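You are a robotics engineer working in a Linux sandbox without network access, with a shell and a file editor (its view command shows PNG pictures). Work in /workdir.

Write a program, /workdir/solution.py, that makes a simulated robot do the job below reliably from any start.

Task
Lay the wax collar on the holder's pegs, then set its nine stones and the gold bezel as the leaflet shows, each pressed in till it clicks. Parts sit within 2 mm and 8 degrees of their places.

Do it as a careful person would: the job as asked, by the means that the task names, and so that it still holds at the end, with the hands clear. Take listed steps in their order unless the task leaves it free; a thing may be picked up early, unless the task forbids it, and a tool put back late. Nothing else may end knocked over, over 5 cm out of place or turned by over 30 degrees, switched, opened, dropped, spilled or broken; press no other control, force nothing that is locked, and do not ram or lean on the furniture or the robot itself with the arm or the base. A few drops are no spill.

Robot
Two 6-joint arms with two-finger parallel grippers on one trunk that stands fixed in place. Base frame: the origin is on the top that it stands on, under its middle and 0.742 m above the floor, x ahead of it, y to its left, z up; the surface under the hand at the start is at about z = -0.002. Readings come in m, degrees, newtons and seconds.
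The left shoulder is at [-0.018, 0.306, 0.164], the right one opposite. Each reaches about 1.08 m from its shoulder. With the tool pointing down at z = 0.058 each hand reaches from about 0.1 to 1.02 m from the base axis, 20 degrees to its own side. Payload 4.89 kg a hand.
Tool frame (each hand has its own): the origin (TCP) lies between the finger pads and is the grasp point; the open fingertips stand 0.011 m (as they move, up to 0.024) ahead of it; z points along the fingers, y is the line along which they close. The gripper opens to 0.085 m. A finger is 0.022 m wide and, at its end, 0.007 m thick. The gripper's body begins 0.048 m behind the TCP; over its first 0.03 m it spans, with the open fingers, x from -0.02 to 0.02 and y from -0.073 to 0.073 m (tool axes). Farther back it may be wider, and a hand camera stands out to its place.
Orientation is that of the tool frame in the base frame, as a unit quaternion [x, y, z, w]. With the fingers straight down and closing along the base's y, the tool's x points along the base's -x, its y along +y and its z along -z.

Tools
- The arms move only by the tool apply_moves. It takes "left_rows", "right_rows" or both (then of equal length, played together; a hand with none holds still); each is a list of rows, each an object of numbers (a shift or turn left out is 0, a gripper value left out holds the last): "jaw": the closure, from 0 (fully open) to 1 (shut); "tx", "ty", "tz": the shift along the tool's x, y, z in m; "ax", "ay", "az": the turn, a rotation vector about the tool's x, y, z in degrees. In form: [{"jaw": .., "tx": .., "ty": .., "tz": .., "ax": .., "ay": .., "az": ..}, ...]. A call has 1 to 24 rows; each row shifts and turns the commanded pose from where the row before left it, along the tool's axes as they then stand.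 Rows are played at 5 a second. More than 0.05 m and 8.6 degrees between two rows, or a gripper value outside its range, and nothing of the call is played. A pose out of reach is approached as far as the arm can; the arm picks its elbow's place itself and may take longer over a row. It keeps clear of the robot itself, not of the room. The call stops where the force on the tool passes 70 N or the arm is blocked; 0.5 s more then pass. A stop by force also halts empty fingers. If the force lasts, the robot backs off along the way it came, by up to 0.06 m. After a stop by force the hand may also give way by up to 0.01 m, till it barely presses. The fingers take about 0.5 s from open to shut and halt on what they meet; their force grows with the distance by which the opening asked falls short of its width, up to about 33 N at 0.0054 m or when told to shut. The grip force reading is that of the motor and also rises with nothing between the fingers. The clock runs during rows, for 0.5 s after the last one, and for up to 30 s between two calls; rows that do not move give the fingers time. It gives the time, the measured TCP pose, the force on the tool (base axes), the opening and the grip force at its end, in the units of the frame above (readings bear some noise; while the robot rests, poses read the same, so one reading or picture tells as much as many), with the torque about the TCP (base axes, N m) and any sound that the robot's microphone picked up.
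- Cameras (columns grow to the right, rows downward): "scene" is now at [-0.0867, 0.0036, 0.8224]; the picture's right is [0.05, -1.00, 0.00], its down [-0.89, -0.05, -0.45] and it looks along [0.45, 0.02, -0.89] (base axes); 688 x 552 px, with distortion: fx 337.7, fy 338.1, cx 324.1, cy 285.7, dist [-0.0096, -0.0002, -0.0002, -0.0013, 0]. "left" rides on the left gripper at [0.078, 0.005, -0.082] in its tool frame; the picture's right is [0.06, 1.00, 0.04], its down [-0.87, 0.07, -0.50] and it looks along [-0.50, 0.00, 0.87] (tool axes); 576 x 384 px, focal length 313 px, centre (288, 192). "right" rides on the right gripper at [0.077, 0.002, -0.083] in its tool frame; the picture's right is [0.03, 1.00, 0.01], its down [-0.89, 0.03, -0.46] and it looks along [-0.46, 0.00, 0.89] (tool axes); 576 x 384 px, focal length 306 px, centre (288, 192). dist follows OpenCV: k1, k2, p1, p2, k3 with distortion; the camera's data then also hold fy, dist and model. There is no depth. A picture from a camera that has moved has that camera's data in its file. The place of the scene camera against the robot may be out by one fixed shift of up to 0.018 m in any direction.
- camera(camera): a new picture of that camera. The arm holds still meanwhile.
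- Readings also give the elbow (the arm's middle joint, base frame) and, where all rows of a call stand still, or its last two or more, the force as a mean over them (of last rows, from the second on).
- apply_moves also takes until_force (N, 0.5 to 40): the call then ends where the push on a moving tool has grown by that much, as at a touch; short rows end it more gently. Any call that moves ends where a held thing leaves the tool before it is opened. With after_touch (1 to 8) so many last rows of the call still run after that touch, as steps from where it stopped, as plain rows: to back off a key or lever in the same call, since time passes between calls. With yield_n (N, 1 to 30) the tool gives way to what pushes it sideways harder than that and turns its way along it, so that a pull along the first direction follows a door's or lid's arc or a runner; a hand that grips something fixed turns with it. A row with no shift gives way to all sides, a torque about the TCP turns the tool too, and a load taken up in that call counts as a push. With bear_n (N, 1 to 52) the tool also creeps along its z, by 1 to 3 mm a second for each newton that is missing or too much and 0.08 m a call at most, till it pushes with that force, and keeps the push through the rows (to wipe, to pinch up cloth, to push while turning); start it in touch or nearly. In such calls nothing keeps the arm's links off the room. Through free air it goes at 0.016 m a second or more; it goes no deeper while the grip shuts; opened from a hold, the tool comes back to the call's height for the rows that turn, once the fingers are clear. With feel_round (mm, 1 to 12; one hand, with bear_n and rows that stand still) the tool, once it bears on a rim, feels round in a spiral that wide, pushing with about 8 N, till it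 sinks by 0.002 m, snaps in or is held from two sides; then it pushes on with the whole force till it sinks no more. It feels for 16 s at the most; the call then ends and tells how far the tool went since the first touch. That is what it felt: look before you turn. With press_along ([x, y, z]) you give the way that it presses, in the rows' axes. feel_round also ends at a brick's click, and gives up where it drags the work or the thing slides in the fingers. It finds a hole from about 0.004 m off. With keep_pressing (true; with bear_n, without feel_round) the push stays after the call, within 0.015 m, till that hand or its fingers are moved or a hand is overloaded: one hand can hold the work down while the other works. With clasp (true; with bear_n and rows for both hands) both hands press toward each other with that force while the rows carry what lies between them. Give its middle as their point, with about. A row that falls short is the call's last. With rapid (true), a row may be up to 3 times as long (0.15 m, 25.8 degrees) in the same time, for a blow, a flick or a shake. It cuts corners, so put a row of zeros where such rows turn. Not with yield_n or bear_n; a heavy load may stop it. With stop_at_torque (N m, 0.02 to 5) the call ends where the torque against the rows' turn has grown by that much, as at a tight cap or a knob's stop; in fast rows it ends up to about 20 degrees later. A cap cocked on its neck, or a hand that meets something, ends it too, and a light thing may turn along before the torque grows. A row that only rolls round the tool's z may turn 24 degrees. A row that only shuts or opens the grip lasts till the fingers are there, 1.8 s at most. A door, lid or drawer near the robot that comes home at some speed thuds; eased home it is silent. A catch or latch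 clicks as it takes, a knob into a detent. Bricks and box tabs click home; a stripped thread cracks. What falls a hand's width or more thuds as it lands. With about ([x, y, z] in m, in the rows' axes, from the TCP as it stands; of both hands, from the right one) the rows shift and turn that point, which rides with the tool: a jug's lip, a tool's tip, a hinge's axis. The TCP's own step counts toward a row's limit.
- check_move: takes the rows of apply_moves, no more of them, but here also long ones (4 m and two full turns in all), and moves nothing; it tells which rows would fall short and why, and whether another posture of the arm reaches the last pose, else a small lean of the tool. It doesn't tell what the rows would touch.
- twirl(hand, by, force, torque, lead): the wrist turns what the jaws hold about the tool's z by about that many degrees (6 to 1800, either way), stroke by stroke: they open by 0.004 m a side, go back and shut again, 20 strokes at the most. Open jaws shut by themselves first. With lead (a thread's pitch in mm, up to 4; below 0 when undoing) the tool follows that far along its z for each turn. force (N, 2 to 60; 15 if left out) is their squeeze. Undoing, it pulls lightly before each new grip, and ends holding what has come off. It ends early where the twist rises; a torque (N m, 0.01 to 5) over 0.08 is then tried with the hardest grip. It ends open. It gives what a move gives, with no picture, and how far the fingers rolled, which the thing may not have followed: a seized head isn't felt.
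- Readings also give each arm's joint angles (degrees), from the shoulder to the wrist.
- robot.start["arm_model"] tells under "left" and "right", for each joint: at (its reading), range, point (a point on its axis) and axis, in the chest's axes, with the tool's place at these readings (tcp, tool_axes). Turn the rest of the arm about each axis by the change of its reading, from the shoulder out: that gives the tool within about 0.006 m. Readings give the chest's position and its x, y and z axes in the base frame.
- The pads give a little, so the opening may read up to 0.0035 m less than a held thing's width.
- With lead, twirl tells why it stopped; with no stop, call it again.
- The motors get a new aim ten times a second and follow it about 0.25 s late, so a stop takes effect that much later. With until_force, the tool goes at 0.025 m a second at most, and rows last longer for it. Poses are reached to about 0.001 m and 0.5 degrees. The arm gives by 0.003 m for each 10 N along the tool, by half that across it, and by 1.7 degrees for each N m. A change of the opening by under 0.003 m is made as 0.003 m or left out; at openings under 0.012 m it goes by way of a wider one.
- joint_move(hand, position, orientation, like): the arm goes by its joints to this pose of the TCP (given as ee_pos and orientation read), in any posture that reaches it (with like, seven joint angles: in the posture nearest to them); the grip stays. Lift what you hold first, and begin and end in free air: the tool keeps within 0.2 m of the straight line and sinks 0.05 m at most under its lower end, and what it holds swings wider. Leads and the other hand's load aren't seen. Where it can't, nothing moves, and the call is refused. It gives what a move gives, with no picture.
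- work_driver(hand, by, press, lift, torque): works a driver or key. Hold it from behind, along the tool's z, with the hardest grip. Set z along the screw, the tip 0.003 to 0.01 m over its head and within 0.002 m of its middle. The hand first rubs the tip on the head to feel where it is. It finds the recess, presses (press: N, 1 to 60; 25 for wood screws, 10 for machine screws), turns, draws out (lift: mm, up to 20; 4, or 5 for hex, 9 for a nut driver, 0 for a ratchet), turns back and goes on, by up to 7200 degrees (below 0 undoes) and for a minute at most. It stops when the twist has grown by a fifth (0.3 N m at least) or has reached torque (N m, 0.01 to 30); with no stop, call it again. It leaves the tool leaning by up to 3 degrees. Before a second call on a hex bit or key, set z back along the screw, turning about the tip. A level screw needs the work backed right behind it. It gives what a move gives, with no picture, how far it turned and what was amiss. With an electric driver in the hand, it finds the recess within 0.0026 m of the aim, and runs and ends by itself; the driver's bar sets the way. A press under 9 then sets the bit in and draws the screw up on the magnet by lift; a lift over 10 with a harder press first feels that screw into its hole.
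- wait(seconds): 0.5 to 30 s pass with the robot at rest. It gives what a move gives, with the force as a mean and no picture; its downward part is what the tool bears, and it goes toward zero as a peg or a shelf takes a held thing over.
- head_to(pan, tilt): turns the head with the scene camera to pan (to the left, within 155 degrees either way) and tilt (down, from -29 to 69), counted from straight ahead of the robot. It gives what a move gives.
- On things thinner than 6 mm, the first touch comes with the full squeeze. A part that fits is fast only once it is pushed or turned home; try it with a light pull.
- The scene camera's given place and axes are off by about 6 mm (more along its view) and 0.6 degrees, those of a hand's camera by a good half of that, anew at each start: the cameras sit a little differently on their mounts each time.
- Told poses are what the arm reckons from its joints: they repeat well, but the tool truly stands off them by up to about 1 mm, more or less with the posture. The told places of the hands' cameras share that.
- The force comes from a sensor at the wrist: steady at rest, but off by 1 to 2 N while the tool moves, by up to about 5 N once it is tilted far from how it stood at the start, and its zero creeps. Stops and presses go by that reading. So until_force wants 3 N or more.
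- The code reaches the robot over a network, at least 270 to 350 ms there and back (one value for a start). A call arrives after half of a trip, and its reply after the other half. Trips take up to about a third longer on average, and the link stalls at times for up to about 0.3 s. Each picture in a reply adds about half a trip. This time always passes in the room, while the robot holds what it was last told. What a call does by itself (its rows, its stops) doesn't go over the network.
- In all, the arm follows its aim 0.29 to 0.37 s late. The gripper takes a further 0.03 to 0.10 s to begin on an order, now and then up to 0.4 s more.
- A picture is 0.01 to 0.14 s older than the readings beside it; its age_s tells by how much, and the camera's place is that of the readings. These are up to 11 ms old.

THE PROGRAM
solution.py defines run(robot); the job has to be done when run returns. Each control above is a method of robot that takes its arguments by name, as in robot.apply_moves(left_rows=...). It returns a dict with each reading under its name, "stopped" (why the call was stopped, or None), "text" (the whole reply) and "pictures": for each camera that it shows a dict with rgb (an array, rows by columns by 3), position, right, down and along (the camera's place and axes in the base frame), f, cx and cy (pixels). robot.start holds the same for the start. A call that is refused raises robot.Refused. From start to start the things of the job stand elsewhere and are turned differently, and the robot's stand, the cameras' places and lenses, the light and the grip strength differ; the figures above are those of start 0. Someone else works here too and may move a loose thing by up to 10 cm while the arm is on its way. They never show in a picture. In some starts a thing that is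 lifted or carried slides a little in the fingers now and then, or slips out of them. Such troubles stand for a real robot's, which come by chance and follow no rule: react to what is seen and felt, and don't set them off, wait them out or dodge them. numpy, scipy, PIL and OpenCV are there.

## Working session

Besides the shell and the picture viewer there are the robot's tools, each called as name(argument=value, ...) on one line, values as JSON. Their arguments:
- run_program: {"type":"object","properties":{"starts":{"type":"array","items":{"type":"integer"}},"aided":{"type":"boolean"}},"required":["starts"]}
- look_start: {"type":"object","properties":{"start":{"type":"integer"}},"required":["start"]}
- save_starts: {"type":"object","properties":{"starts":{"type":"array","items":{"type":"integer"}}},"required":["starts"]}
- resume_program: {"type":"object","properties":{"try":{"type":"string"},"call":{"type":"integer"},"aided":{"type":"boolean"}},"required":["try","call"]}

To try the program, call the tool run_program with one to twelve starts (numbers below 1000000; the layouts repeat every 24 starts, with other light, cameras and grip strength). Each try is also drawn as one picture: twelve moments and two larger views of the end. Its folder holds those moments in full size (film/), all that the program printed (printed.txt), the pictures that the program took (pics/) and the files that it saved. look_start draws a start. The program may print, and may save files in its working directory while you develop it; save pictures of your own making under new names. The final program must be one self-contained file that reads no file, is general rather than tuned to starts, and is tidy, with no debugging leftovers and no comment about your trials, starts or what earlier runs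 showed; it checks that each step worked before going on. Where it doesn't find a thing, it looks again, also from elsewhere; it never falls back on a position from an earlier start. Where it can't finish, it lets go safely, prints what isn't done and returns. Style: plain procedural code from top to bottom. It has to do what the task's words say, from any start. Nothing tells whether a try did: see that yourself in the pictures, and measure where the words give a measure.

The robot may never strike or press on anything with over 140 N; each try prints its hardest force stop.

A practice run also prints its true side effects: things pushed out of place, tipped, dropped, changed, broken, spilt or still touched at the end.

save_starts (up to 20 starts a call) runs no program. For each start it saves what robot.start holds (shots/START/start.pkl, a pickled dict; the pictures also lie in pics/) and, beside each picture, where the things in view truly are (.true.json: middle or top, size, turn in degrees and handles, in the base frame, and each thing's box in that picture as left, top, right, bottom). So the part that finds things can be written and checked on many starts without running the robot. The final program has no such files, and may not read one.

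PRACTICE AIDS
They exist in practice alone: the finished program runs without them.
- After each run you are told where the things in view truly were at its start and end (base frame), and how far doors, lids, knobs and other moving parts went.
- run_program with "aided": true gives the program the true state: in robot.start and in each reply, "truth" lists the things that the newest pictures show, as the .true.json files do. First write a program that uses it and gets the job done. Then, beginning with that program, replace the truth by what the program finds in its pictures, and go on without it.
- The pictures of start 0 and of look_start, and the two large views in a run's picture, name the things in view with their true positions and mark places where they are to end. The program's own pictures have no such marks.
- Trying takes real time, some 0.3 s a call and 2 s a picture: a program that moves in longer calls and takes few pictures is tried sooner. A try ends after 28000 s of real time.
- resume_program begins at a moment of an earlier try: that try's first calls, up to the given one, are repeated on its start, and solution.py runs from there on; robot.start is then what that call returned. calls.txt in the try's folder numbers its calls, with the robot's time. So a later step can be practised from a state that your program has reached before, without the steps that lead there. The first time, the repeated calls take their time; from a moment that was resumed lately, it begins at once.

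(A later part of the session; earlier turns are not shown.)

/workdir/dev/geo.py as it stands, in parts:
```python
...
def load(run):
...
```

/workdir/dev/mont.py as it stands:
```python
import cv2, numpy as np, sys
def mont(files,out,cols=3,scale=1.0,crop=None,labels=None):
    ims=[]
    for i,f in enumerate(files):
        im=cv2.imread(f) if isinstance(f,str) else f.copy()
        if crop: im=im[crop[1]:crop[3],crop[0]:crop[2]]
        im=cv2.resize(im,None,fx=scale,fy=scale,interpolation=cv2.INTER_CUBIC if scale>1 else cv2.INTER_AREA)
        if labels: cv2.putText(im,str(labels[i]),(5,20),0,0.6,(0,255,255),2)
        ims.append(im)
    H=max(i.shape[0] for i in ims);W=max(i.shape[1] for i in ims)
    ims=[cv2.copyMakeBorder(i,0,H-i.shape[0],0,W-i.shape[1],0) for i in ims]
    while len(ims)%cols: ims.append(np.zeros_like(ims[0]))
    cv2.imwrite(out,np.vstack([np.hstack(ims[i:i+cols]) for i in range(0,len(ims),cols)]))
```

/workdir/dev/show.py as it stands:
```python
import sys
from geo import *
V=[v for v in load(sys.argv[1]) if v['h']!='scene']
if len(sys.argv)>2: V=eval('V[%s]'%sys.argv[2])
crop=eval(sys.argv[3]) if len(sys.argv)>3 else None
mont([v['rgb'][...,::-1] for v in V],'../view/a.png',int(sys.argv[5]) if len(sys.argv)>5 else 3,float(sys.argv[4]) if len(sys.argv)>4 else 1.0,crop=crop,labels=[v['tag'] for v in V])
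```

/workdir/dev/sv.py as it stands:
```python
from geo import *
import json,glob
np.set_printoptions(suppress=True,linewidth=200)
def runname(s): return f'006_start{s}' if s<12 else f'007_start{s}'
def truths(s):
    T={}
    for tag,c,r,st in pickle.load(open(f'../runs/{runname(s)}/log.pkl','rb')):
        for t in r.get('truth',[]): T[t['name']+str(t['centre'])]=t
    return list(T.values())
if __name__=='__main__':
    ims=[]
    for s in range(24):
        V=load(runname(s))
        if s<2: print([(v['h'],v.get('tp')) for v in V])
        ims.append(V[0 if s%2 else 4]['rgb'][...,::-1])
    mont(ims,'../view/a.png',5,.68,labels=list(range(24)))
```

```bash
cd /workdir && for f in ba2 ba3 ba4 ba5 ba6 ba7 t3 t6 t8; do echo "### $f"; cat dev/$f.py; done
```

```text
### ba2
from ba import *
np.set_printoptions(suppress=True,linewidth=200)
out=pickle.load(open('ba.pkl','rb'))
def projk(v,P,k):
    q=(np.asarray(P)-v['c'])@v['R'];q=q[...,:2]/q[...,2:]
    q=q*(1+k[1]/100*(q**2).sum(-1,keepdims=True))
    return q*v['f']*(1+k[0]/100)+[v['cx']+k[2],v['cy']+k[3]]
for run in out:
  for h in('left','right'):
    x0=out[run]
    V=[fixview(v,x0[12:18] if h=='left' else x0[19:25]) for v in load(run) if v['tag']=='holder' and v['h']==h]
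    for v in V:
        v['mask']=finger_mask(v);im=v['rgb'].astype(np.float32)
        v['feats']=[im[...,0]*.75-im[...,1]+.25*im[...,2],im[...,0]*.5+0*im[...,1]-im[...,2]*.7]
    M=[measure(v,holder(x0[:8]),x0[8:12],2,v['feats'],1.) for v in V]
    def res(x,split=False):
        xy,nr,zt,zb,g=holder(x[:8]);r=[];cl=[]
        for i,(v,(ok,fa,e,n)) in enumerate(zip(V,M)):
            u=projk(fixview(v,x[16+6*i:22+6*i]),world(np.c_[xy,np.where(fa,zb,zt)],x0[8:12]),x[8:12])
            r.append((((u-e)*n).sum(1)+x[12:16][(g*2+fa).astype(int)])[ok]);cl.append((g*2+fa)[ok])
        if split: return np.concatenate(r),np.concatenate(cl)
        return np.concatenate(r+[x[16:]/np.tile([3,3,3,1,1,1],len(V))*.3])
    x=least_squares(res,np.r_[x0[:8],np.zeros(8+6*len(V))],loss='soft_l1',f_scale=.2,max_nfev=15).x
    r,cl=res(x,True)
    print(run,h,x[:8].round(2),'f,k1,cx,cy',x[8:12].round(2),'bias',x[12:16].round(2),[np.median(abs(r[cl==k])).round(3) for k in range(4)])
### ba3
from ba import *
np.set_printoptions(suppress=True,linewidth=200)
out=pickle.load(open('ba.pkl','rb'))
def hpoints(sh,cam):
    xy,nr,zt,zb,g=holder(sh[:8]);rr=sh[8]
    away=((cam[:2]-xy)*nr).sum(1);up=cam[2]-zt
    facing=away>0
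    P=np.c_[xy,np.where(facing&(g==1),zb,zt)]
    L=np.hypot(away,up)
    b=g==1
    P[b,:2]+=(nr*(rr*(up/L-1))[:,None])[b];P[b,2]+=(rr*(np.where(facing,1,-1)-away/L))[b]
    use=b|(away/up<0)|(away/up>.2)
    return P,nr,g,use,facing
def meas(v,P,nr,feats,grp,pose,reach,thr):
    u=proj(v,world(P,pose));t=proj(v,world(P+.1*np.c_[-nr[:,1],nr[:,0],0*grp],pose))-u
    t/=np.linalg.norm(t,axis=1)[:,None];n=np.c_[-t[:,1],t[:,0]]
    ok=(u[:,0]>5)&(u[:,0]<571)&(u[:,1]>5)&(u[:,1]<379)
    ui=np.clip(u.astype(int),0,[575,383]);ok&=v['mask'][ui[:,1],ui[:,0]]==0
    d=np.zeros(len(u));g=d.copy()
    for k,f in enumerate(feats):
        m=grp==k
        if m.any(): d[m],g[m]=search(f,u[m],n[m],reach)
    return ok&(g>thr),u+d[:,None]*n,n
if __name__=='__main__':
 o2={}
 for run in out:
    x=np.r_[out[run][:18],out[run][19:25],1.5]
    V=[v for v in load(run) if v['tag']=='holder']
    for v in V:
        v['mask']=finger_mask(v);im=v['rgb'].astype(np.float32)
        v['feats']=[im,im[...,0]*.5-im[...,2]*.7]
    mo=lambda x,v:fixview(v,x[12:18] if v['h']=='left' else x[18:24])
    x=np.r_[x,np.zeros(4)]
    po=lambda x,v:x[8:12]+(x[25:29] if v['h']=='left' else 0)
    def pts(x,v):
        w=mo(x,v);return (w,)+hpoints(np.r_[x[:8],x[24]],local(w['c'],po(x,v)))
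    for it in range(3):
        M=[]
        for v in V:
            w,P,nr,g,use,fa=pts(x,v);ok,e,n=meas(w,P,nr,v['feats'],g,po(x,v),2,1.);M.append((ok&use,e,n,g*2+fa))
        def res(x):
            r=[]
            for v,(ok,e,n,_) in zip(V,M):
                w,P=pts(x,v)[:2];r.append(((proj(w,world(P,po(x,v)))-e)*n).sum(1)[ok])
            return np.concatenate(r)
        x=least_squares(res,x,loss='soft_l1',f_scale=.3,max_nfev=15).x
    r=res(x);cl=np.concatenate([m[3][m[0]] for m in M])
    print(run,x[:12].round(2),x[24:].round(2),'\n  ',x[12:18].round(2),x[18:24].round(2),[(np.median(abs(r[cl==k])).round(3).item(),np.median(r[cl==k]).round(2).item()) for k in range(4)])
    o2[run]=x;D=[]
    for v,(ok,e,n,_) in zip(V,M):
        w,P=pts(x,v)[:2]
        f=lambda p:((proj(w,world(P,po(x,v)+p))-e)*n).sum(1)[ok]
        p=least_squares(f,np.zeros(4),loss='soft_l1',f_scale=.3).x
        D.append(np.r_[p,np.median(abs(f(p)))])
    print('  per view',np.std(D,0).round(2),np.mean(D,0)[-1].round(2))
 pickle.dump(o2,open('ba3.pkl','wb'))
### ba4
from ba3 import *
o=pickle.load(open('ba3.pkl','rb'))
def collar(sh):
    an=np.radians(sh[8]);th,Re,ae,re,rh,ze=sh[9:15]
    t=np.linspace(-.985,.985,70)
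    def cur(c,t):
        r=c[0]+c[1]*t**2+c[2]*t**4+c[3]*t**6
        return np.c_[r*np.sin(t*an),-r*np.cos(t*an)]
    parts=[]
    for c,sg in((sh[:4],1),(sh[4:8],-1)):
        p=cur(c,t);d=cur(c,t+1e-4)-p;d/=np.linalg.norm(d,axis=1)[:,None];parts.append((p,sg*np.c_[d[:,1],-d[:,0]]))
    n0=140
    for sg in(1,-1):
        c=Re*np.array([sg*np.sin(np.radians(ae)),-np.cos(np.radians(ae))]);a=np.radians(np.linspace(-115,115,14)+sg*10);e=np.c_[np.sin(a),np.cos(a)]
        parts.append((c+re*e,e))
    xy,nr=[np.vstack([p[k] for p in parts]) for k in(0,1)]
    zt=np.zeros(len(xy));zt[n0:]=ze
    return xy,nr,zt,np.full(len(xy),-th),np.zeros(len(xy))
if __name__=='__main__':
 res_all={};stack=[]
 for run in o:
    V=[fixview(v,o[run][18:24]) for v in load(run) if v['tag']=='collar']
    for v in V:
        v['mask']=finger_mask(v);im=v['rgb'].astype(np.float32)
        v['f0']=(im[...,1]-im[...,0])/(im.sum(2)+20)*200-(im[...,2])/(im.sum(2)+20)*100;v['f1']=im
    x=np.r_[106,-11,0,0,71,9,0,0,73,4.5,88.4,80,7,2.4,0, 252,223,13,-87]
    for it,reach in enumerate((14,10,6,4,3,2,2)):
        M=[measure(v,collar(x[:15]),x[15:19],reach,[v['f0'] if it<4 else v['f1']],1.5) for v in V]
        def res(x,split=False):
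            xy,nr,zt,zb,_=collar(x[:15]);r=[]
            for i,(v,(ok,fa,e,n)) in enumerate(zip(V,M)):
                u=proj(v,world(np.c_[xy,np.where(fa,zb,zt)],x[15:19]+(x[19+4*i:23+4*i] if len(x)>19 else 0)))
                r.append(((u-e)*n).sum(1)[ok])
            return np.concatenate(r+[[(x[0]+x[4])/2-x[10],(x[:8].sum())/2-x[10],x[8]-73],x[19:]/np.tile([.15,.15,.15,.05],len(x[19:])//4)*.5])
        if it==6: x=np.r_[x,np.zeros(4*len(V))]
        x=least_squares(res,x,loss='soft_l1',f_scale=.3,max_nfev=15).x
    print(run,x[:19].round(2),np.median(abs(res(x))).round(3))
    res_all[run]=x
    for i,v in enumerate(V):
        p=x[15:19]+x[19+4*i:23+4*i];c=world(np.array([0,-55,0]),p)
        v2=dict(v,rgb=np.dstack([v['rgb'][...,1],255*(1-v['mask']),v['mask']]).astype(np.uint8))
        stack.append((v2,c,p[3]))
 pickle.dump(res_all,open('ba4.pkl','wb'))
 ims=[]
 for dz in(0,0.0015):
    A=0;W=0
    for v,c,yaw in stack:
        im=rect(v,c[2]+dz,c[0],c[1],0.2,0.11,0.000125,yaw).astype(np.float32)
        g=np.log(cv2.GaussianBlur(im[...,2],(0,0),1.5)+10);w=cv2.erode((im[...,1]>250).astype(np.float32),np.ones((15,15)))
        g=np.hypot(cv2.Sobel(g,-1,1,0),cv2.Sobel(g,-1,0,1));A=A+g*w;W=W+w
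    A=A/np.maximum(W,1)
    ims.append(grid(cv2.cvtColor(np.clip(A*700,0,255).astype(np.uint8),cv2.COLOR_GRAY2BGR),0.000125));np.save(f'stack{dz}.npy',A)
 mont(ims,'../view/a.png',1)
### ba5
from ba4 import *
def metric(v,P,lam):
    im=v['rgb'].astype(np.float32);u=proj(v,P);ok=(u[:,0]>2)&(u[:,0]<574)&(u[:,1]>2)&(u[:,1]<382);u=u[ok]
    u=u[v['mask'][u[:,1].astype(int),u[:,0].astype(int)]==0]
    c=sample(im,u[None])[0];c/=np.linalg.norm(c,axis=1)[:,None]
    sat=c.max(1)-c.min(1);F=np.median(c[sat>=np.median(sat)],0);F/=np.linalg.norm(F)
    return (im@(np.eye(3)-(1-lam)*np.outer(F,F))).astype(np.float32),F
def collar2(p):
    R,w0,w1,w2,th,ae,re=p
    return collar(np.r_[R+w0,w1,w2,0,R-w0,-w1,-w2,0,75,th,R,ae,re,0,0])
if __name__=='__main__':
 o4=pickle.load(open('ba4.pkl','rb'))
 for lam in(0,.25):
  for run in o:
    V=[fixview(v,o[run][18:24]) for v in load(run) if v['tag']=='collar']
    x=np.r_[88.5,18.3,-10.6,1.5,4.5,81.2,6.8,o4[run][15:19]]
    a=np.radians(np.linspace(-70,70,60))
    for v in V:
        v['mask']=finger_mask(v);v['f1'],F=metric(v,world(88.5*np.c_[np.sin(a),-np.cos(a),0*a],x[7:11]),lam)
    x=np.r_[x,np.zeros(4*len(V))]
    for it,reach in enumerate((4,3,2,2)):
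        M=[measure(v,collar2(x[:7]),x[7:11]+x[11+4*i:15+4*i],reach,[v['f1']],1.5) for i,v in enumerate(V)]
        def res(x,split=False):
            xy,nr,zt,zb,_=collar2(x[:7]);r=[]
            for i,(v,(ok,fa,e,n)) in enumerate(zip(V,M)):
                u=proj(v,world(np.c_[xy,np.where(fa,zb,zt)],x[7:11]+x[11+4*i:15+4*i]))
                r.append(((u-e)*n).sum(1)[ok])
            return np.concatenate(r+[x[11:]/np.tile([.15,.15,.15,.05],len(V))*2])
        x=least_squares(res,x,loss='soft_l1',f_scale=.3,max_nfev=8).x
    print(lam,run,x[:11].round(2),np.median(abs(res(x))).round(3),F.round(2))
### ba6
from ba5 import *
def stone(kind,sh):
    a,b,hw,hd,ch=sh
    if kind=='square': ring=np.array([[sx*p,sy*q] for sx in(1,-1) for sy in(1,-1) for p,q in((a,a-ch),(a-ch,a))])
    else:
        t=np.arange(40)*np.pi/20;ring=np.c_[a*np.cos(t),(a if kind=='white' else b)*np.sin(t)]
    L=[(1,0),(1,hw)]+([(np.cos(t),hw+hd*np.sin(t)) for t in(.4,.8,1.2)] if kind!='bezel' else [])
    return np.vstack([np.c_[ring*k,np.full(len(ring),z)] for k,z in L])
def hull(u,N=48):
    i=cv2.convexHull(u.astype(np.float32),returnPoints=False)[:,0];j=np.roll(i,-1)
    d=u[j]-u[i];L=np.linalg.norm(d,axis=1);cs=np.r_[0,np.cumsum(L)];s=(np.arange(N)+.5)/N*cs[-1]
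    k=np.searchsorted(cs,s)-1;t=(s-cs[k])/L[k]
    return i[k],j[k],t[:,None],np.c_[d[k,1],-d[k,0]]/L[k,None]
T=dict(large=([338,-301,4,32],[9,12.3,9,2.5,0]),square=([449,-284,-2,-54],[7,7,8.5,2,1.5]),white=([429,-120,-2,0],[5.5,5.5,8.5,2,0]),oval=([209,-110,-2,107],[6,8.2,8.5,2,0]),bezel=([564,-302,-2,96],[14,17.5,7,0,0]))
for kind,(p0,s0) in T.items():
 for lam in(.1,.3):
  for run in o:
    if kind=='large' and '24' in run: continue
    V=[fixview(v,o[run][18:24]) for v in load(run) if v['tag']==kind]
    x=np.r_[s0,p0].astype(float);x0=x.copy()
    for v in V: v['mask']=finger_mask(v)
    x=np.r_[x,np.zeros(3*len(V))]
    for it,reach in enumerate((6,4,3,2,2,2)):
        M=[]
        for q,v in enumerate(V):
            p=x[5:9]+np.r_[x[9+3*q:12+3*q],0]
            P=stone(kind,x[:5]);f,F=metric(v,world(P*([.9,.9,1] if kind=='bezel' else [.6,.6,1]),p),lam)
            u=proj(v,world(P,p));i,j,t,n=hull(u);u=u[i]*(1-t)+u[j]*t
            d,g=search(f,u,n,reach);M.append((g>1,i,j,t,u+d[:,None]*n,n))
        def res(x):
            P=stone(kind,x[:5]);r=[]
            for q,(v,(ok,i,j,t,e,n)) in enumerate(zip(V,M)):
                r.append(((proj(v,world(P[i]*(1-t)+P[j]*t,x[5:9]+np.r_[x[9+3*q:12+3*q],0]))-e)*n).sum(1)[ok])
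            return np.concatenate(r+[(x[:5]-x0[:5])*(10 if it<2 else .1),[(x[8]-x0[8])*.01],x[9:]*4])
        x=least_squares(res,x,loss='soft_l1',f_scale=.3,max_nfev=12).x
    print(kind,lam,run[4:],x[:9].round(2),np.median(abs(res(x))).round(3),F.round(2))
### ba7
from ba5 import *
o4=pickle.load(open('ba4.pkl','rb'))
rows={}
for run in o:
    V=[fixview(v,o[run][18:24]) for v in load(run) if v['tag']=='collar']
    sh=np.r_[88.5,18.3,-11.7,2.0,3.9,81.05,6.8]
    a=np.radians(np.linspace(-70,70,60))
    for k,v in enumerate(V):
        x=o4[run][15:19].copy()
        v['mask']=finger_mask(v);v['f1'],F=metric(v,world(88.5*np.c_[np.sin(a),-np.cos(a),0*a],x),.15)
        for reach in(5,3,2,2):
            ok,fa,e,n=measure(v,collar2(sh),x,reach,[v['f1']],1.5);xy,nr,zt,zb,_=collar2(sh)
            res=lambda x:((proj(v,world(np.c_[xy,np.where(fa,zb,zt)],x))-e)*n).sum(1)[ok]
            x=least_squares(res,x,loss='soft_l1',f_scale=.3).x
        rows.setdefault(k,[np.round(v['q']).astype(int)[[0,1,3,4,5,6]]]).append(np.r_[x,np.median(abs(res(x)))].round(2))
for r in rows.values(): print(*r)
### t3
from ba5 import *
m=o['005_start0'][18:24]
V=[fixview(v,m) for v in load('009_start0')[:6]]
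ph,t=np.meshgrid(np.radians(np.arange(-75,75,.25)),np.linspace(-1,1,60));ph=ph.ravel();t=t.ravel()
k=ph/np.radians(75);r=88.5+t*(18.3-11.7*k**2+2*k**4-1.5)
P=np.c_[r*np.sin(ph),-r*np.cos(ph),0*r+1]
def hp(v):
    g=np.log(v['rgb'][...,1].astype(np.float32)+5);return cv2.GaussianBlur(g,(0,0),.8)-cv2.medianBlur(cv2.GaussianBlur(g,(0,0),.8),5)*0-np.log(cv2.medianBlur(v['rgb'][...,1].copy(),11).astype(np.float32)+5)
A=V[2];x0=np.array([251.57,224.21,14.88,-86.29])
Pt=(world(P,x0)-A['tp'])@A['tR'];E=(world(np.array([[87.4,-13.7,0],[-87.4,-13.7,0]]),x0)-A['tp'])@A['tR']
pr=lambda Pt:proj(A,Pt@A['tR'].T+A['tp'])
u=pr(Pt);ok=(u[:,0]>8)&(u[:,1]>8)&(u[:,1]<376);ui=np.clip(u.astype(int),0,[575,383])
ok&=(finger_mask(V[3],.001)|finger_mask(A,.001))[ui[:,1],ui[:,0]]==0
Pt=Pt[ok][:32000];a=sample(hp(A),pr(Pt)[None])[0]
for B in V[3:]:
  I=hp(B)
  for pri in(.3,30):
    f=lambda x,P:Rot.from_rotvec(x[3:],degrees=True).apply(P-[0,0,.02])+[0,0,.02]+x[:3]*1e-3
    res=lambda x:np.r_[sample(I,pr(f(x,Pt))[None])[0]-a,x[[2,3,4]]*pri*.1]
    jac=lambda x:np.array([(res(x+d)-res(x-d))/.2 for d in np.eye(6)*.1]).T
    x=least_squares(res,np.zeros(6),jac,loss='soft_l1',f_scale=.03).x
    print(B['tag'],x.round(2),np.corrcoef(res(x)[:-3]+a,a)[0,1].round(2),(f(x,E)*1e3).round(1).tolist())
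print(E*1e3)
mont([cv2.convertScaleAbs(v['rgb'][...,::-1],alpha=2.5) for v in V[2:6]],'../view/a.png',2,2.2,crop=(10,0,380,300))
### t6
from sv import *
from ba import finger_mask
def chroma(c): c=np.log(np.asarray(c,np.float32)+6);return np.stack([c[...,0]-c[...,1],c[...,2]-c[...,1],c.mean(-1)],-1)
def table(vs):
    px=np.vstack([chroma(cv2.blur(v['rgb'],(5,5)))[::4,::4][finger_mask(v)[::4,::4]==0] for v in vs])
    H,xe,ye=np.histogram2d(px[:,0],px[:,1],100,[[-1,1],[-1,1]]);H=cv2.GaussianBlur(H,(0,0),1.5);i,j=np.unravel_index(H.argmax(),H.shape)
    m=np.hypot(px[:,0]-xe[i]-.01,px[:,1]-ye[j]-.01)<.06
    return np.median(px[m],0)
P={};cols={'large':(0,140,255),'square':(0,0,255),'small oval':(200,0,160),'round':(255,100,0),'small round':(255,255,255),'stone sorting':(90,90,90),'wax':(0,200,0),'leaflet':(160,255,255),'table':(255,255,0)}
im=np.zeros((800,1400,3),np.uint8)
for s in range(24):
    V=load(runname(s))[:8];T=truths(s)
    for h in(0,4):
        t0=table(V[h:h+4]);P.setdefault('table',[]).append(t0)
        for v in V[h:h+4]:
            C=chroma(cv2.medianBlur(v['rgb'],5));m=finger_mask(v)
            for t in T:
                k=[k for k in cols if t['name'].startswith(k)]
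                if not k: continue
                p=np.array(t['centre']);a=np.radians(t['yaw']);Y=np.array([-np.sin(a),np.cos(a),0])
                if k[0]=='wax': p=p-.032*Y
                if k[0]=='leaflet': p=p-.46*t['size'][1]*Y-[0,0,.46*t['size'][2]]+.01*np.array([np.cos(a),np.sin(a),0])
                u=proj(v,p).astype(int)
                if (p-v['c'])@v['R'][:,2]>0 and 10<u[0]<566 and 10<u[1]<300 and not m[u[1],u[0]]:
                    P.setdefault(k[0],[]).append(C[u[1],u[0]]-t0)
for k,p in P.items():
    p=np.array(p);print(k,len(p),np.median(p,0).round(2),np.percentile(p,[8,92],axis=0).round(2).T.tolist())
    for q in p: cv2.circle(im,(int(600+q[0]*350),int(330-q[1]*250)),2,cols[k],-1)
cv2.line(im,(600,0),(600,800),(80,80,80));cv2.line(im,(0,330),(1400,330),(80,80,80))
cv2.imwrite('../view/a.png',cv2.resize(im,None,fx=.7,fy=.7,interpolation=cv2.INTER_AREA))
V=load(runname(20))
mont([v['rgb'][...,::-1] for v in V[:8]],'../view/b.png',4,.8)
### t8
from sv import *
from ba import finger_mask
import warnings;warnings.simplefilter('ignore')
ims=[]
X,Y=np.meshgrid(np.arange(850,-150,-3.),np.arange(800,-750,-3.),indexing='ij')
for s in(0,1,5,9,10,13,15,19,22):
    V=load(runname(s))[:8];T=truths(s);z=min([t['foot_top_z'][0] for t in T]+[0]) if T else -.005
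    st=[]
    for v in V:
        P=np.dstack([X/1e3,Y/1e3,0*X+z]);uv=proj(v,P).astype(np.float32)-.5;uv[(P-v['c'])@v['R'][:,2]<0]=-9
        im=v['rgb'][...,::-1].astype(np.float32);im[finger_mask(v)>0]=np.nan
        st.append(cv2.remap(im,uv[...,0],uv[...,1],cv2.INTER_LINEAR,borderValue=(np.nan,)*3))
    im=np.clip(np.nan_to_num(np.nanmedian(st,0))*1.3,0,255).astype(np.uint8)
    for x in range(-100,900,100):
        for y in range(-700,800,100): cv2.circle(im,(int((800-y)/3),int((850-x)/3)),2 if x==0 or y==0 else 1,(0,0,255),-1)
    ims.append(im)
mont(ims,'../view/a.png',3,1.15)
```

View /workdir/start0/pics/000_scene.png

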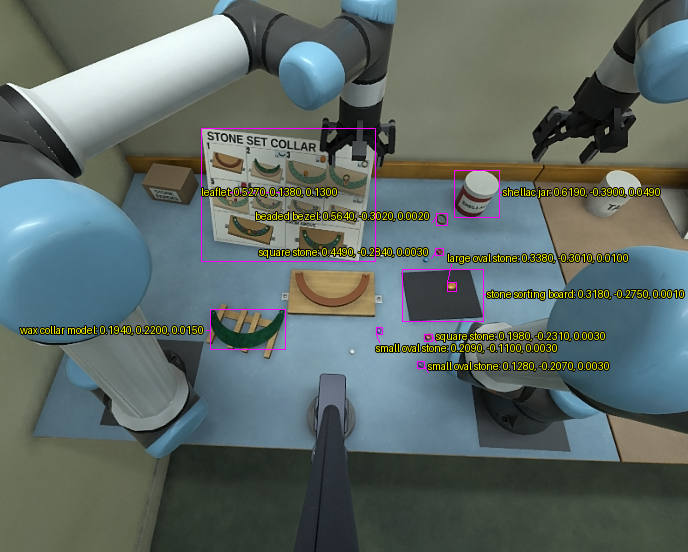

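```bash
cd /workdir/dev && python show.py 006_start3 :8 None 0.85 3 && python -c "
from sv import *
for s in range(24):
    T=truths(s)
    print(s,' '.join('%s(%d,%d,%d)'%(''.join(w[0] for w in t['name'].split()),*(np.array(t['centre'])*1e3)) for t in T if 'jar' not in t['name']))
"
```

```text
0 wcm(194,220,15) los(338,-301,10) ss(198,-231,3) ss(449,-284,3) sos(209,-110,3) sos(128,-207,3) rs(421,-243,3) srs(429,-120,3) bb(564,-302,2) l(527,138,130) ssb(318,-275,1) mr(191,224,5) srs(152,-44,3) spc(636,517,33) rs(178,-296,3)
1 wcm(230,419,15) los(338,-35,3) ss(362,-231,8) sos(429,-288,3) rs(320,-124,8) rs(419,-16,3) srs(403,-119,3) bb(403,-355,1) l(571,193,141) ssb(301,-171,0) ss(258,282,3) mr(226,426,4) rp(401,-699,12) wb(401,-699,3) sos(109,-128,3) srs(160,80,3) spc(551,619,33)
2 wcm(255,443,16) los(443,55,5) ss(160,199,4) ss(100,-252,4) sos(173,-7,4) sos(173,-139,4) rs(332,-11,4) rs(267,-254,4) srs(416,-161,4) srs(317,-61,10) bb(109,48,3) l(584,214,135) spc(598,648,34) mr(246,443,6) ssb(312,-139,2) rp(365,-689,14)
3 wcm(321,326,16) los(351,44,5) ss(321,-126,4) ss(310,-273,11) sos(359,-123,4) rs(246,-189,11) rs(366,-298,4) srs(304,-56,4) srs(13,-250,4) bb(103,49,3) l(523,-61,142) mr(303,302,6) spc(485,497,36) ssb(236,-272,2) sos(217,-418,4)
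4 wcm(315,317,9) los(455,-353,-2) ss(257,-181,4) sos(92,-2,-3) sos(424,-172,-3) rs(147,-132,-3) rs(410,-270,-3) srs(409,-219,-3) srs(434,44,-3) bb(260,-350,-4) l(599,29,126) mr(313,314,-1) ssb(299,-205,-5) spc(704,533,25) ss(140,-345,-3) rp(308,-783,8)
5 wcm(259,397,16) los(440,-354,5) ss(158,-55,5) ss(229,-11,5) sos(123,-188,5) sos(378,40,5) rs(405,-222,5) rs(435,-275,5) srs(416,41,5) srs(394,80,5) bb(423,-139,3) mr(245,388,6) spc(673,474,35)
6 wcm(296,353,16) los(176,-126,12) ss(419,-353,5) ss(78,-202,5) sos(96,-259,5) sos(359,-47,5) rs(218,-245,11) rs(421,-184,5) srs(275,-92,11) srs(350,-257,5) bb(120,-48,4) l(521,128,138) ssb(243,-171,3) mr(296,354,6) spc(619,555,34)
7 wcm(284,330,8) los(78,42,-2) ss(123,118,-3) ss(249,-391,-3) sos(393,174,-3) sos(124,-26,-3) rs(311,-145,-3) rs(169,-49,-3) srs(333,-380,-3) srs(291,-73,-3) bb(138,-164,1) l(516,17,134) mr(280,328,-2) spc(583,554,29) ssb(157,-207,-6)
8 wcm(227,285,11) los(156,33,1) ss(389,89,0) ss(359,-401,0) sos(315,-120,0) sos(439,-357,0) rs(257,-284,6) rs(413,13,0) srs(429,87,0) srs(158,-362,6) bb(97,-105,-2) l(561,3,119) ssb(218,-269,-2) mr(226,285,1) spc(588,518,32)
9 wcm(348,-254,11) los(222,-330,0) ss(352,-420,0) ss(232,-131,0) sos(383,148,0) rs(229,66,0) rs(168,-273,0) srs(190,314,6) srs(416,65,0) bb(461,-439,-2) l(584,-118,136) mr(347,-254,1) ssb(255,305,-3) sos(120,-202,0) spc(669,496,31)
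10 wcm(238,400,16) los(138,124,5) ss(74,101,5) ss(162,178,5) sos(176,255,5) sos(346,-121,5) rs(336,-299,5) rs(396,80,5) srs(115,9,5) srs(379,128,5) bb(112,-114,3) l(558,105,140) spc(622,642,36) mr(235,406,6) ssb(271,-197,2)
11 wcm(150,210,16) los(464,-355,5) ss(309,-270,10) ss(126,-18,4) sos(387,-100,4) rs(373,-351,7) rs(396,-23,4) srs(490,-180,4) bb(173,-68,3) l(552,75,134) rp(437,-822,13) wb(437,-822,4) ssb(299,-253,2) mr(155,213,6) spc(557,540,32) sos(278,-449,4) srs(106,-299,4)
12 wcm(334,238,10) los(332,-317,5) ss(201,-61,-2) sos(381,-44,-2) sos(499,-229,-2) rs(313,-415,-2) rs(150,-336,-2) srs(357,-335,4) srs(390,-100,-2) bb(334,-159,-4) l(545,39,132) ssb(291,-296,-4) mr(326,236,0) ss(166,-63,-2) spc(628,505,29)
13 wcm(214,294,10) los(136,17,-1) ss(352,-134,-2) ss(185,23,-2) sos(114,-108,-2) sos(204,-45,-2) rs(229,-139,-2) rs(393,-127,-2) srs(217,-107,-2) srs(431,-238,-2) bb(588,-233,-3) l(559,42,118) mr(216,297,-1) ssb(321,-278,-4) spc(628,544,30)
14 wcm(269,409,13) los(443,-258,2) ss(152,173,1) ss(218,-93,7) sos(424,-143,1) sos(380,-109,1) rs(85,-59,1) rs(155,94,1) srs(254,-305,1) srs(288,-118,7) bb(543,-77,0) l(519,215,134) mr(265,411,3) spc(599,583,33) ssb(275,-158,-1)
15 ss(359,-372,11) ss(458,-241,5) sos(335,-235,6) sos(464,-300,11) rs(339,-536,5) rs(403,-366,11) srs(331,-376,11) srs(281,-258,5) bb(480,-505,4) l(508,56,127) ssb(401,-367,3) rp(445,-916,16) wcm(188,187,17) mr(187,188,7) spc(625,440,34) los(111,-168,6)
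16 wcm(219,304,14) los(460,-411,3) ss(435,-285,3) ss(367,-140,3) sos(186,-24,3) rs(394,-16,3) bb(272,-315,7) l(560,-15,137) ssb(330,-266,1) rs(388,88,3) mr(206,302,4) sos(112,-270,3) srs(163,-155,3) spc(541,544,31) srs(214,-335,3)
17 wcm(242,344,13) los(224,-9,2) ss(141,-143,1) ss(207,60,1) sos(339,-302,1) sos(260,-132,1) rs(429,69,1) srs(231,-263,1) srs(378,-405,1) bb(446,-71,0) l(582,123,138) ssb(440,-267,-1) mr(244,338,3) spc(545,573,30) rs(147,-264,1)
18 wcm(321,337,15) los(460,-252,4) ss(366,-20,4) ss(378,-331,4) sos(97,-242,4) sos(115,107,4) rs(158,-14,4) bb(444,-196,2) l(523,99,130) ssb(281,-208,1) mr(320,337,5) srs(126,48,4) srs(238,-169,10) spc(627,527,33) rs(230,-361,4)
19 wcm(233,314,10) los(437,-337,-1) ss(285,-259,5) ss(504,-204,-1) sos(181,-100,-1) sos(361,-300,5) rs(420,-416,-1) rs(323,-422,-1) srs(513,-273,-1) srs(429,-239,-1) bb(381,-125,-3) l(517,87,127) ssb(318,-242,-4) mr(233,315,0) spc(576,528,27)
20 los(410,-68,-4) ss(196,-59,-4) ss(332,-330,2) sos(425,122,-4) sos(192,-367,-4) rs(369,-305,2) rs(336,-132,-4) bb(432,41,-6) l(581,58,116) ssb(303,-283,-7) spc(551,568,26) wcm(229,268,2) mr(189,232,-3) srs(82,-76,-4) srs(169,-247,-4)
21 wcm(360,377,14) los(411,132,3) ss(235,4,3) ss(301,-164,9) sos(177,-76,3) sos(452,-392,3) rs(433,-163,3) rs(491,-353,3) srs(210,85,3) srs(66,-128,3) bb(263,-327,7) l(580,143,137) ssb(304,-238,0) mr(360,375,4) spc(618,540,30)
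22 wcm(282,279,12) los(220,-322,0) ss(405,-293,5) ss(251,-176,0) sos(320,124,0) sos(397,-447,0) rs(254,-245,0) rs(439,-161,0) srs(430,-3,0) srs(448,-350,5) bb(244,-381,-2) l(558,103,138) ssb(407,-316,-3) mr(282,277,1) spc(549,463,32)
23 wcm(299,372,16) los(218,173,5) ss(338,-99,10) ss(230,99,5) sos(474,102,5) sos(394,-99,10) rs(122,-142,5) rs(190,-268,5) srs(372,-166,10) srs(323,-332,5) bb(449,-219,3) l(598,140,127) mr(295,375,6) spc(677,570,36) ssb(324,-164,2) rp(320,-731,16)
```

View /workdir/view/a.png

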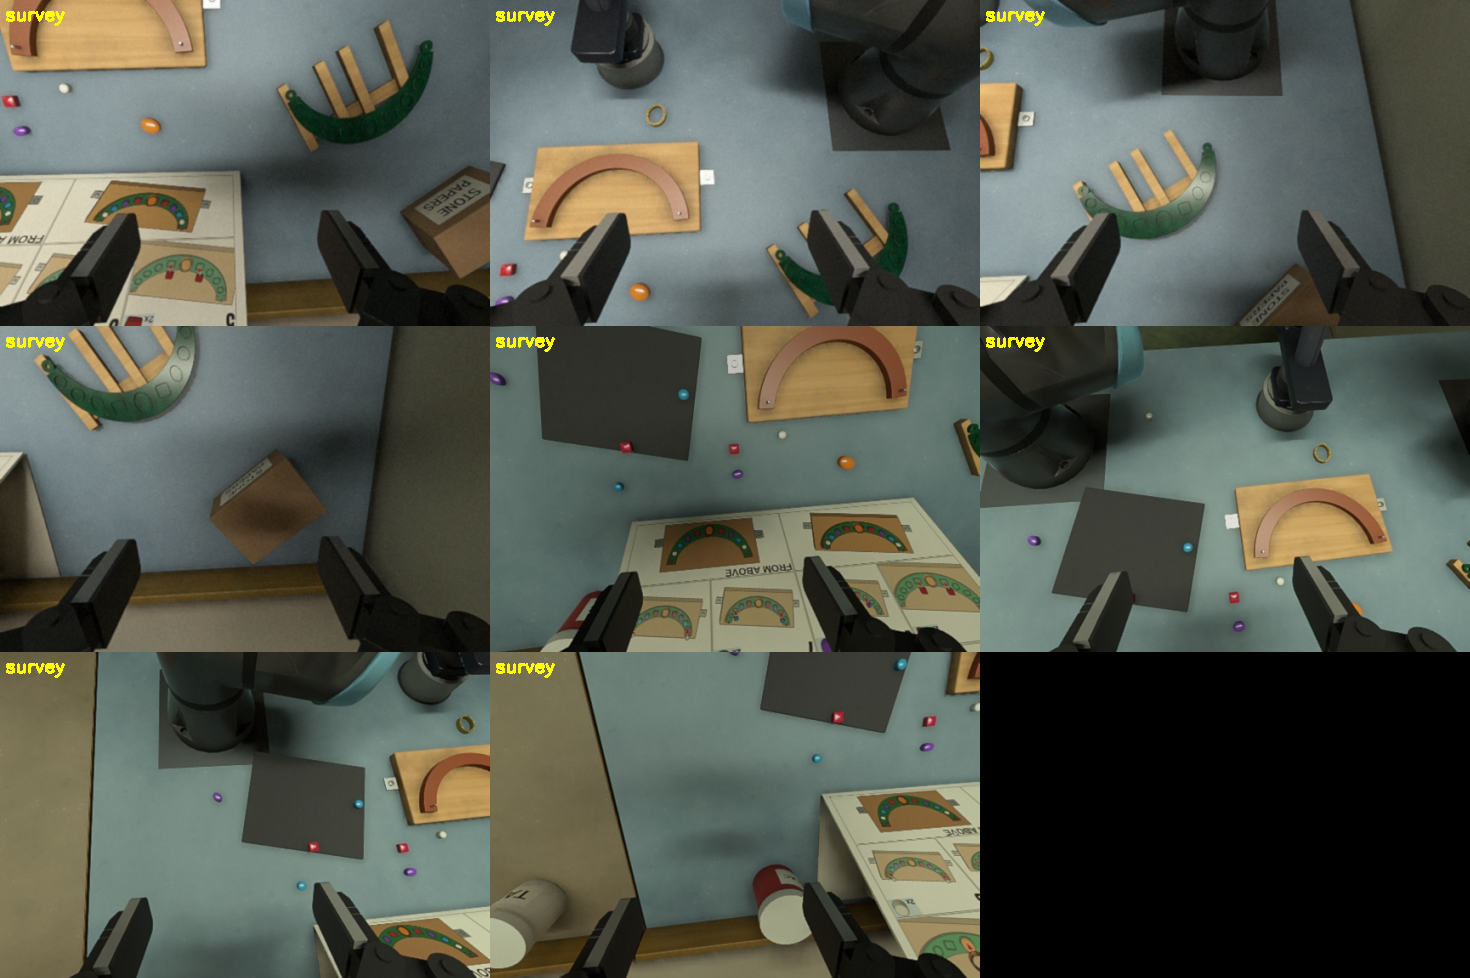

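```bash
cd /workdir && df -h . | tail -1 && du -sh runs && ls runs/019_start0 runs/019_start0/pics | head -30 && cat runs/019_start0/calls.txt | head -8 && ls runs/006_start3/film && python - <<'E'
import pickle
s=pickle.load(open('shots/0/start.pkl','rb'))
print(s.keys()); print(s['pictures']['left'].keys()); print(s['arm_model']['right'])
E
```

```text
/dev/vda        252G  2.3G   79G   3% /
785M	runs
runs/019_start0:
calls.txt
film
film.png
log.pkl
pics
printed.txt
solution.py

runs/019_start0/pics:
082_right.json
082_right.png
089_right.json
089_right.png
092_right.json
092_right.png
106_right.json
106_right.png
111_right.json
111_right.png
117_right.json
117_right.png
120_right.json
120_right.png
131_right.json
131_right.png
139_right.json
139_right.png
145_right.json
145_right.png
1 2.2 s apply_moves
2 4.8 s apply_moves
3 7.3 s apply_moves
4 9.1 s apply_moves
5 10.2 s apply_moves
6 10.5 s camera
7 11.9 s apply_moves
8 12.2 s camera
00_0s.png
01_5s.png
02_5s.png
03_12s.png
04_17s.png
05_17s.png
06_22s.png
07_22s.png
08_27s.png
09_28s.png
10_28s.png
11_28s.png
dict_keys(['stopped', 'text', 'clock', 'left_ee_pos', 'left_orientation', 'left_ft_force', 'left_wrist_torque', 'left_opening', 'left_gripper_force', 'left_joint angles', 'left_elbow', 'right_ee_pos', 'right_orientation', 'right_ft_force', 'right_wrist_torque', 'right_opening', 'right_gripper_force', 'right_joint angles', 'right_elbow', 'chest position', 'chest axes', 'head pan, tilt', 'pictures', 'arm_model'])
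dict_keys(['position', 'right', 'down', 'along', 'f', 'cx', 'cy', 'age_s', 'rgb'])
{'at': [-20.12, -15.21, 0.0, 104.83, 89.71, 89.97, -20.04], 'range': [[-170.0, 170.0], [-95.0, 112.0], [0.0, 0.0], [2.0, 164.0], [-66.0, 273.0], [-170.0, 170.0], [-175.0, 175.0]], 'point': [[0.06, -0.42, 0.0], [0.1075, -0.2904, 0.0], [0.1075, -0.2904, 0.0], [-0.0423, -0.3751, 0.4102], [0.3258, -0.5099, 0.4127], [0.3695, -0.3907, 0.4127], [0.4635, -0.4251, 0.3128]], 'axis': [[0.0, 0.0, 1.0], [0.344, 0.939, 0.0], [0.0, 0.0, 0.0], [0.344, 0.939, 0.0], [-0.344, -0.939, 0.0], [-0.939, 0.344, -0.0014], [0.0015, 0.0001, -1.0]], 'slides': [False, False, False, False, False, False, False], 'tcp': [0.4637, -0.4251, 0.1708], 'tool_axes': [[-1.0, 0.0014, -0.0015], [0.0014, 1.0, 0.0001], [0.0015, 0.0001, -1.0]]}
```

```bash
cd /workdir/dev && python -c "
from mont import *
import glob
f=sorted(glob.glob('../runs/019_start0/film/*'));print(f,cv2.imread(f[0]).shape)
mont([f[3],f[-1]],'../view/a.png',2,1.0)"
```

```text
['../runs/019_start0/film/00_53s.png', '../runs/019_start0/film/01_67s.png', '../runs/019_start0/film/02_84s.png', '../runs/019_start0/film/03_98s.png', '../runs/019_start0/film/04_118s.png', '../runs/019_start0/film/05_132s.png', '../runs/019_start0/film/06_160s.png', '../runs/019_start0/film/07_179s.png', '../runs/019_start0/film/08_214s.png', '../runs/019_start0/film/09_237s.png', '../runs/019_start0/film/10_281s.png', '../runs/019_start0/film/11_305s.png'] (400, 640, 3)
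```

View /workdir/view/a.png

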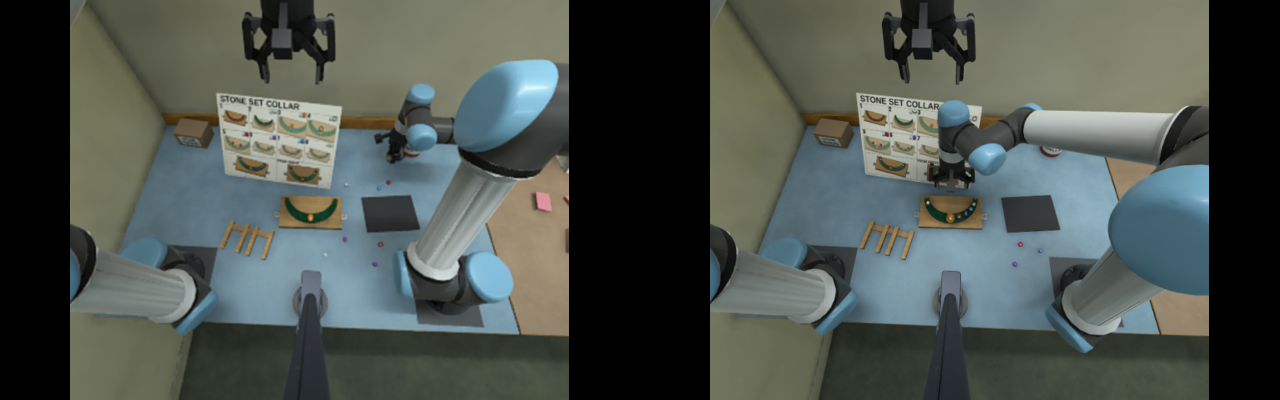

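```bash
cd /workdir && cut -c1-150 runs/019_start0/printed.txt | head -64
```

```text
mv [ 564.  -302.2   25.3] [-84.    0.1   0.1] F [0.3, -0.9, 0.7] op 0.0349 32.9
beaded touch [0.7 0.1 1.6]
[19.3, 19.9] snap [ 0.4 -0.1  0.2]
[([0.271, 0.012, 0.034], 91.0, 0, [0.03, 0.037])]
mv [ 449.  -284.3   25.8] [35.9 -0.4  0. ] F [-0.3, -0.6, 0.3] op 0.014 33.0
square touch [-0.1 -0.1  1.3]
[14.2, 15.2] snap [0.2 0.1 0.1]
[([0.198, -0.231, 0.003], -154.0, 0, [-0.002, 0.009]), ([0.277, -0.018, 0.035], 1.0, 0, [0.03, 0.04])]
short
mv [ 209.3 -110.4   26.1] [107.   0.   0.] F [0.1, -0.8, 0.5] op 0.0164 32.6
small oval touch [ 0.5 -0.2  2.7]
[14.3, 12.2] snap [0.1 0.2 1.4]
[([0.29, -0.042, 0.035], 91.0, 0, [0.03, 0.04]), ([0.128, -0.207, 0.003], -35.0, 0, [-0.002, 0.009])]
mv [ 420.9 -243.2   25.7] [89.9 -0.3  0. ] F [-0.4, -0.4, 0.9] op 0.0127 33.2
round touch [-0.1  0.5  1.6]
[16.4, 17.0] snap [-0.4  0.6  0. ]
[([0.308, -0.059, 0.035], -153.0, 0, [0.03, 0.04])]
mv [ 429.2 -120.5   25.9] [89.8 -0.4  0.1] F [-0.1, -0.4, 0.8] op 0.0108 32.8
small round touch [-0.3  0.5  1.7]
[11.4, 11.0] snap [-0.5  0.5  0.3]
[([0.152, -0.044, 0.003], 163.0, 0, [-0.002, 0.009]), ([0.327, -0.07, 0.035], -2.0, 0, [0.03, 0.04])]
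mv [152.1 -44.1  25.5] [89.8 -0.2 -0.1] F [-0.1, -0.4, 0.7] op 0.0112 32.9
small round touch [0.4 0.7 3.1]
mv [325.1  93.9  57.3] [90.9 -0.3 -0. ] F [0.4, 0.1, 0.9] op 0.0112 33.0 the right tool went since the first touch: [-0.0021, -0.0015, -0.0028] heard:
[-1.5 -0.9  0.4]
[] snap [-1.5 -0.9  0.4]
[([0.325, 0.094, 0.035], 163.0, 0, [0.03, 0.04]), ([0.327, -0.07, 0.035], -2.0, 0, [0.03, 0.04])]
go [353.8  11.3 110. ] [354.3  11.4 109.7] [ 0.1  4.9 -0.1] F [0.1, 0.5, 0.5] op 0.0853 0.0
```

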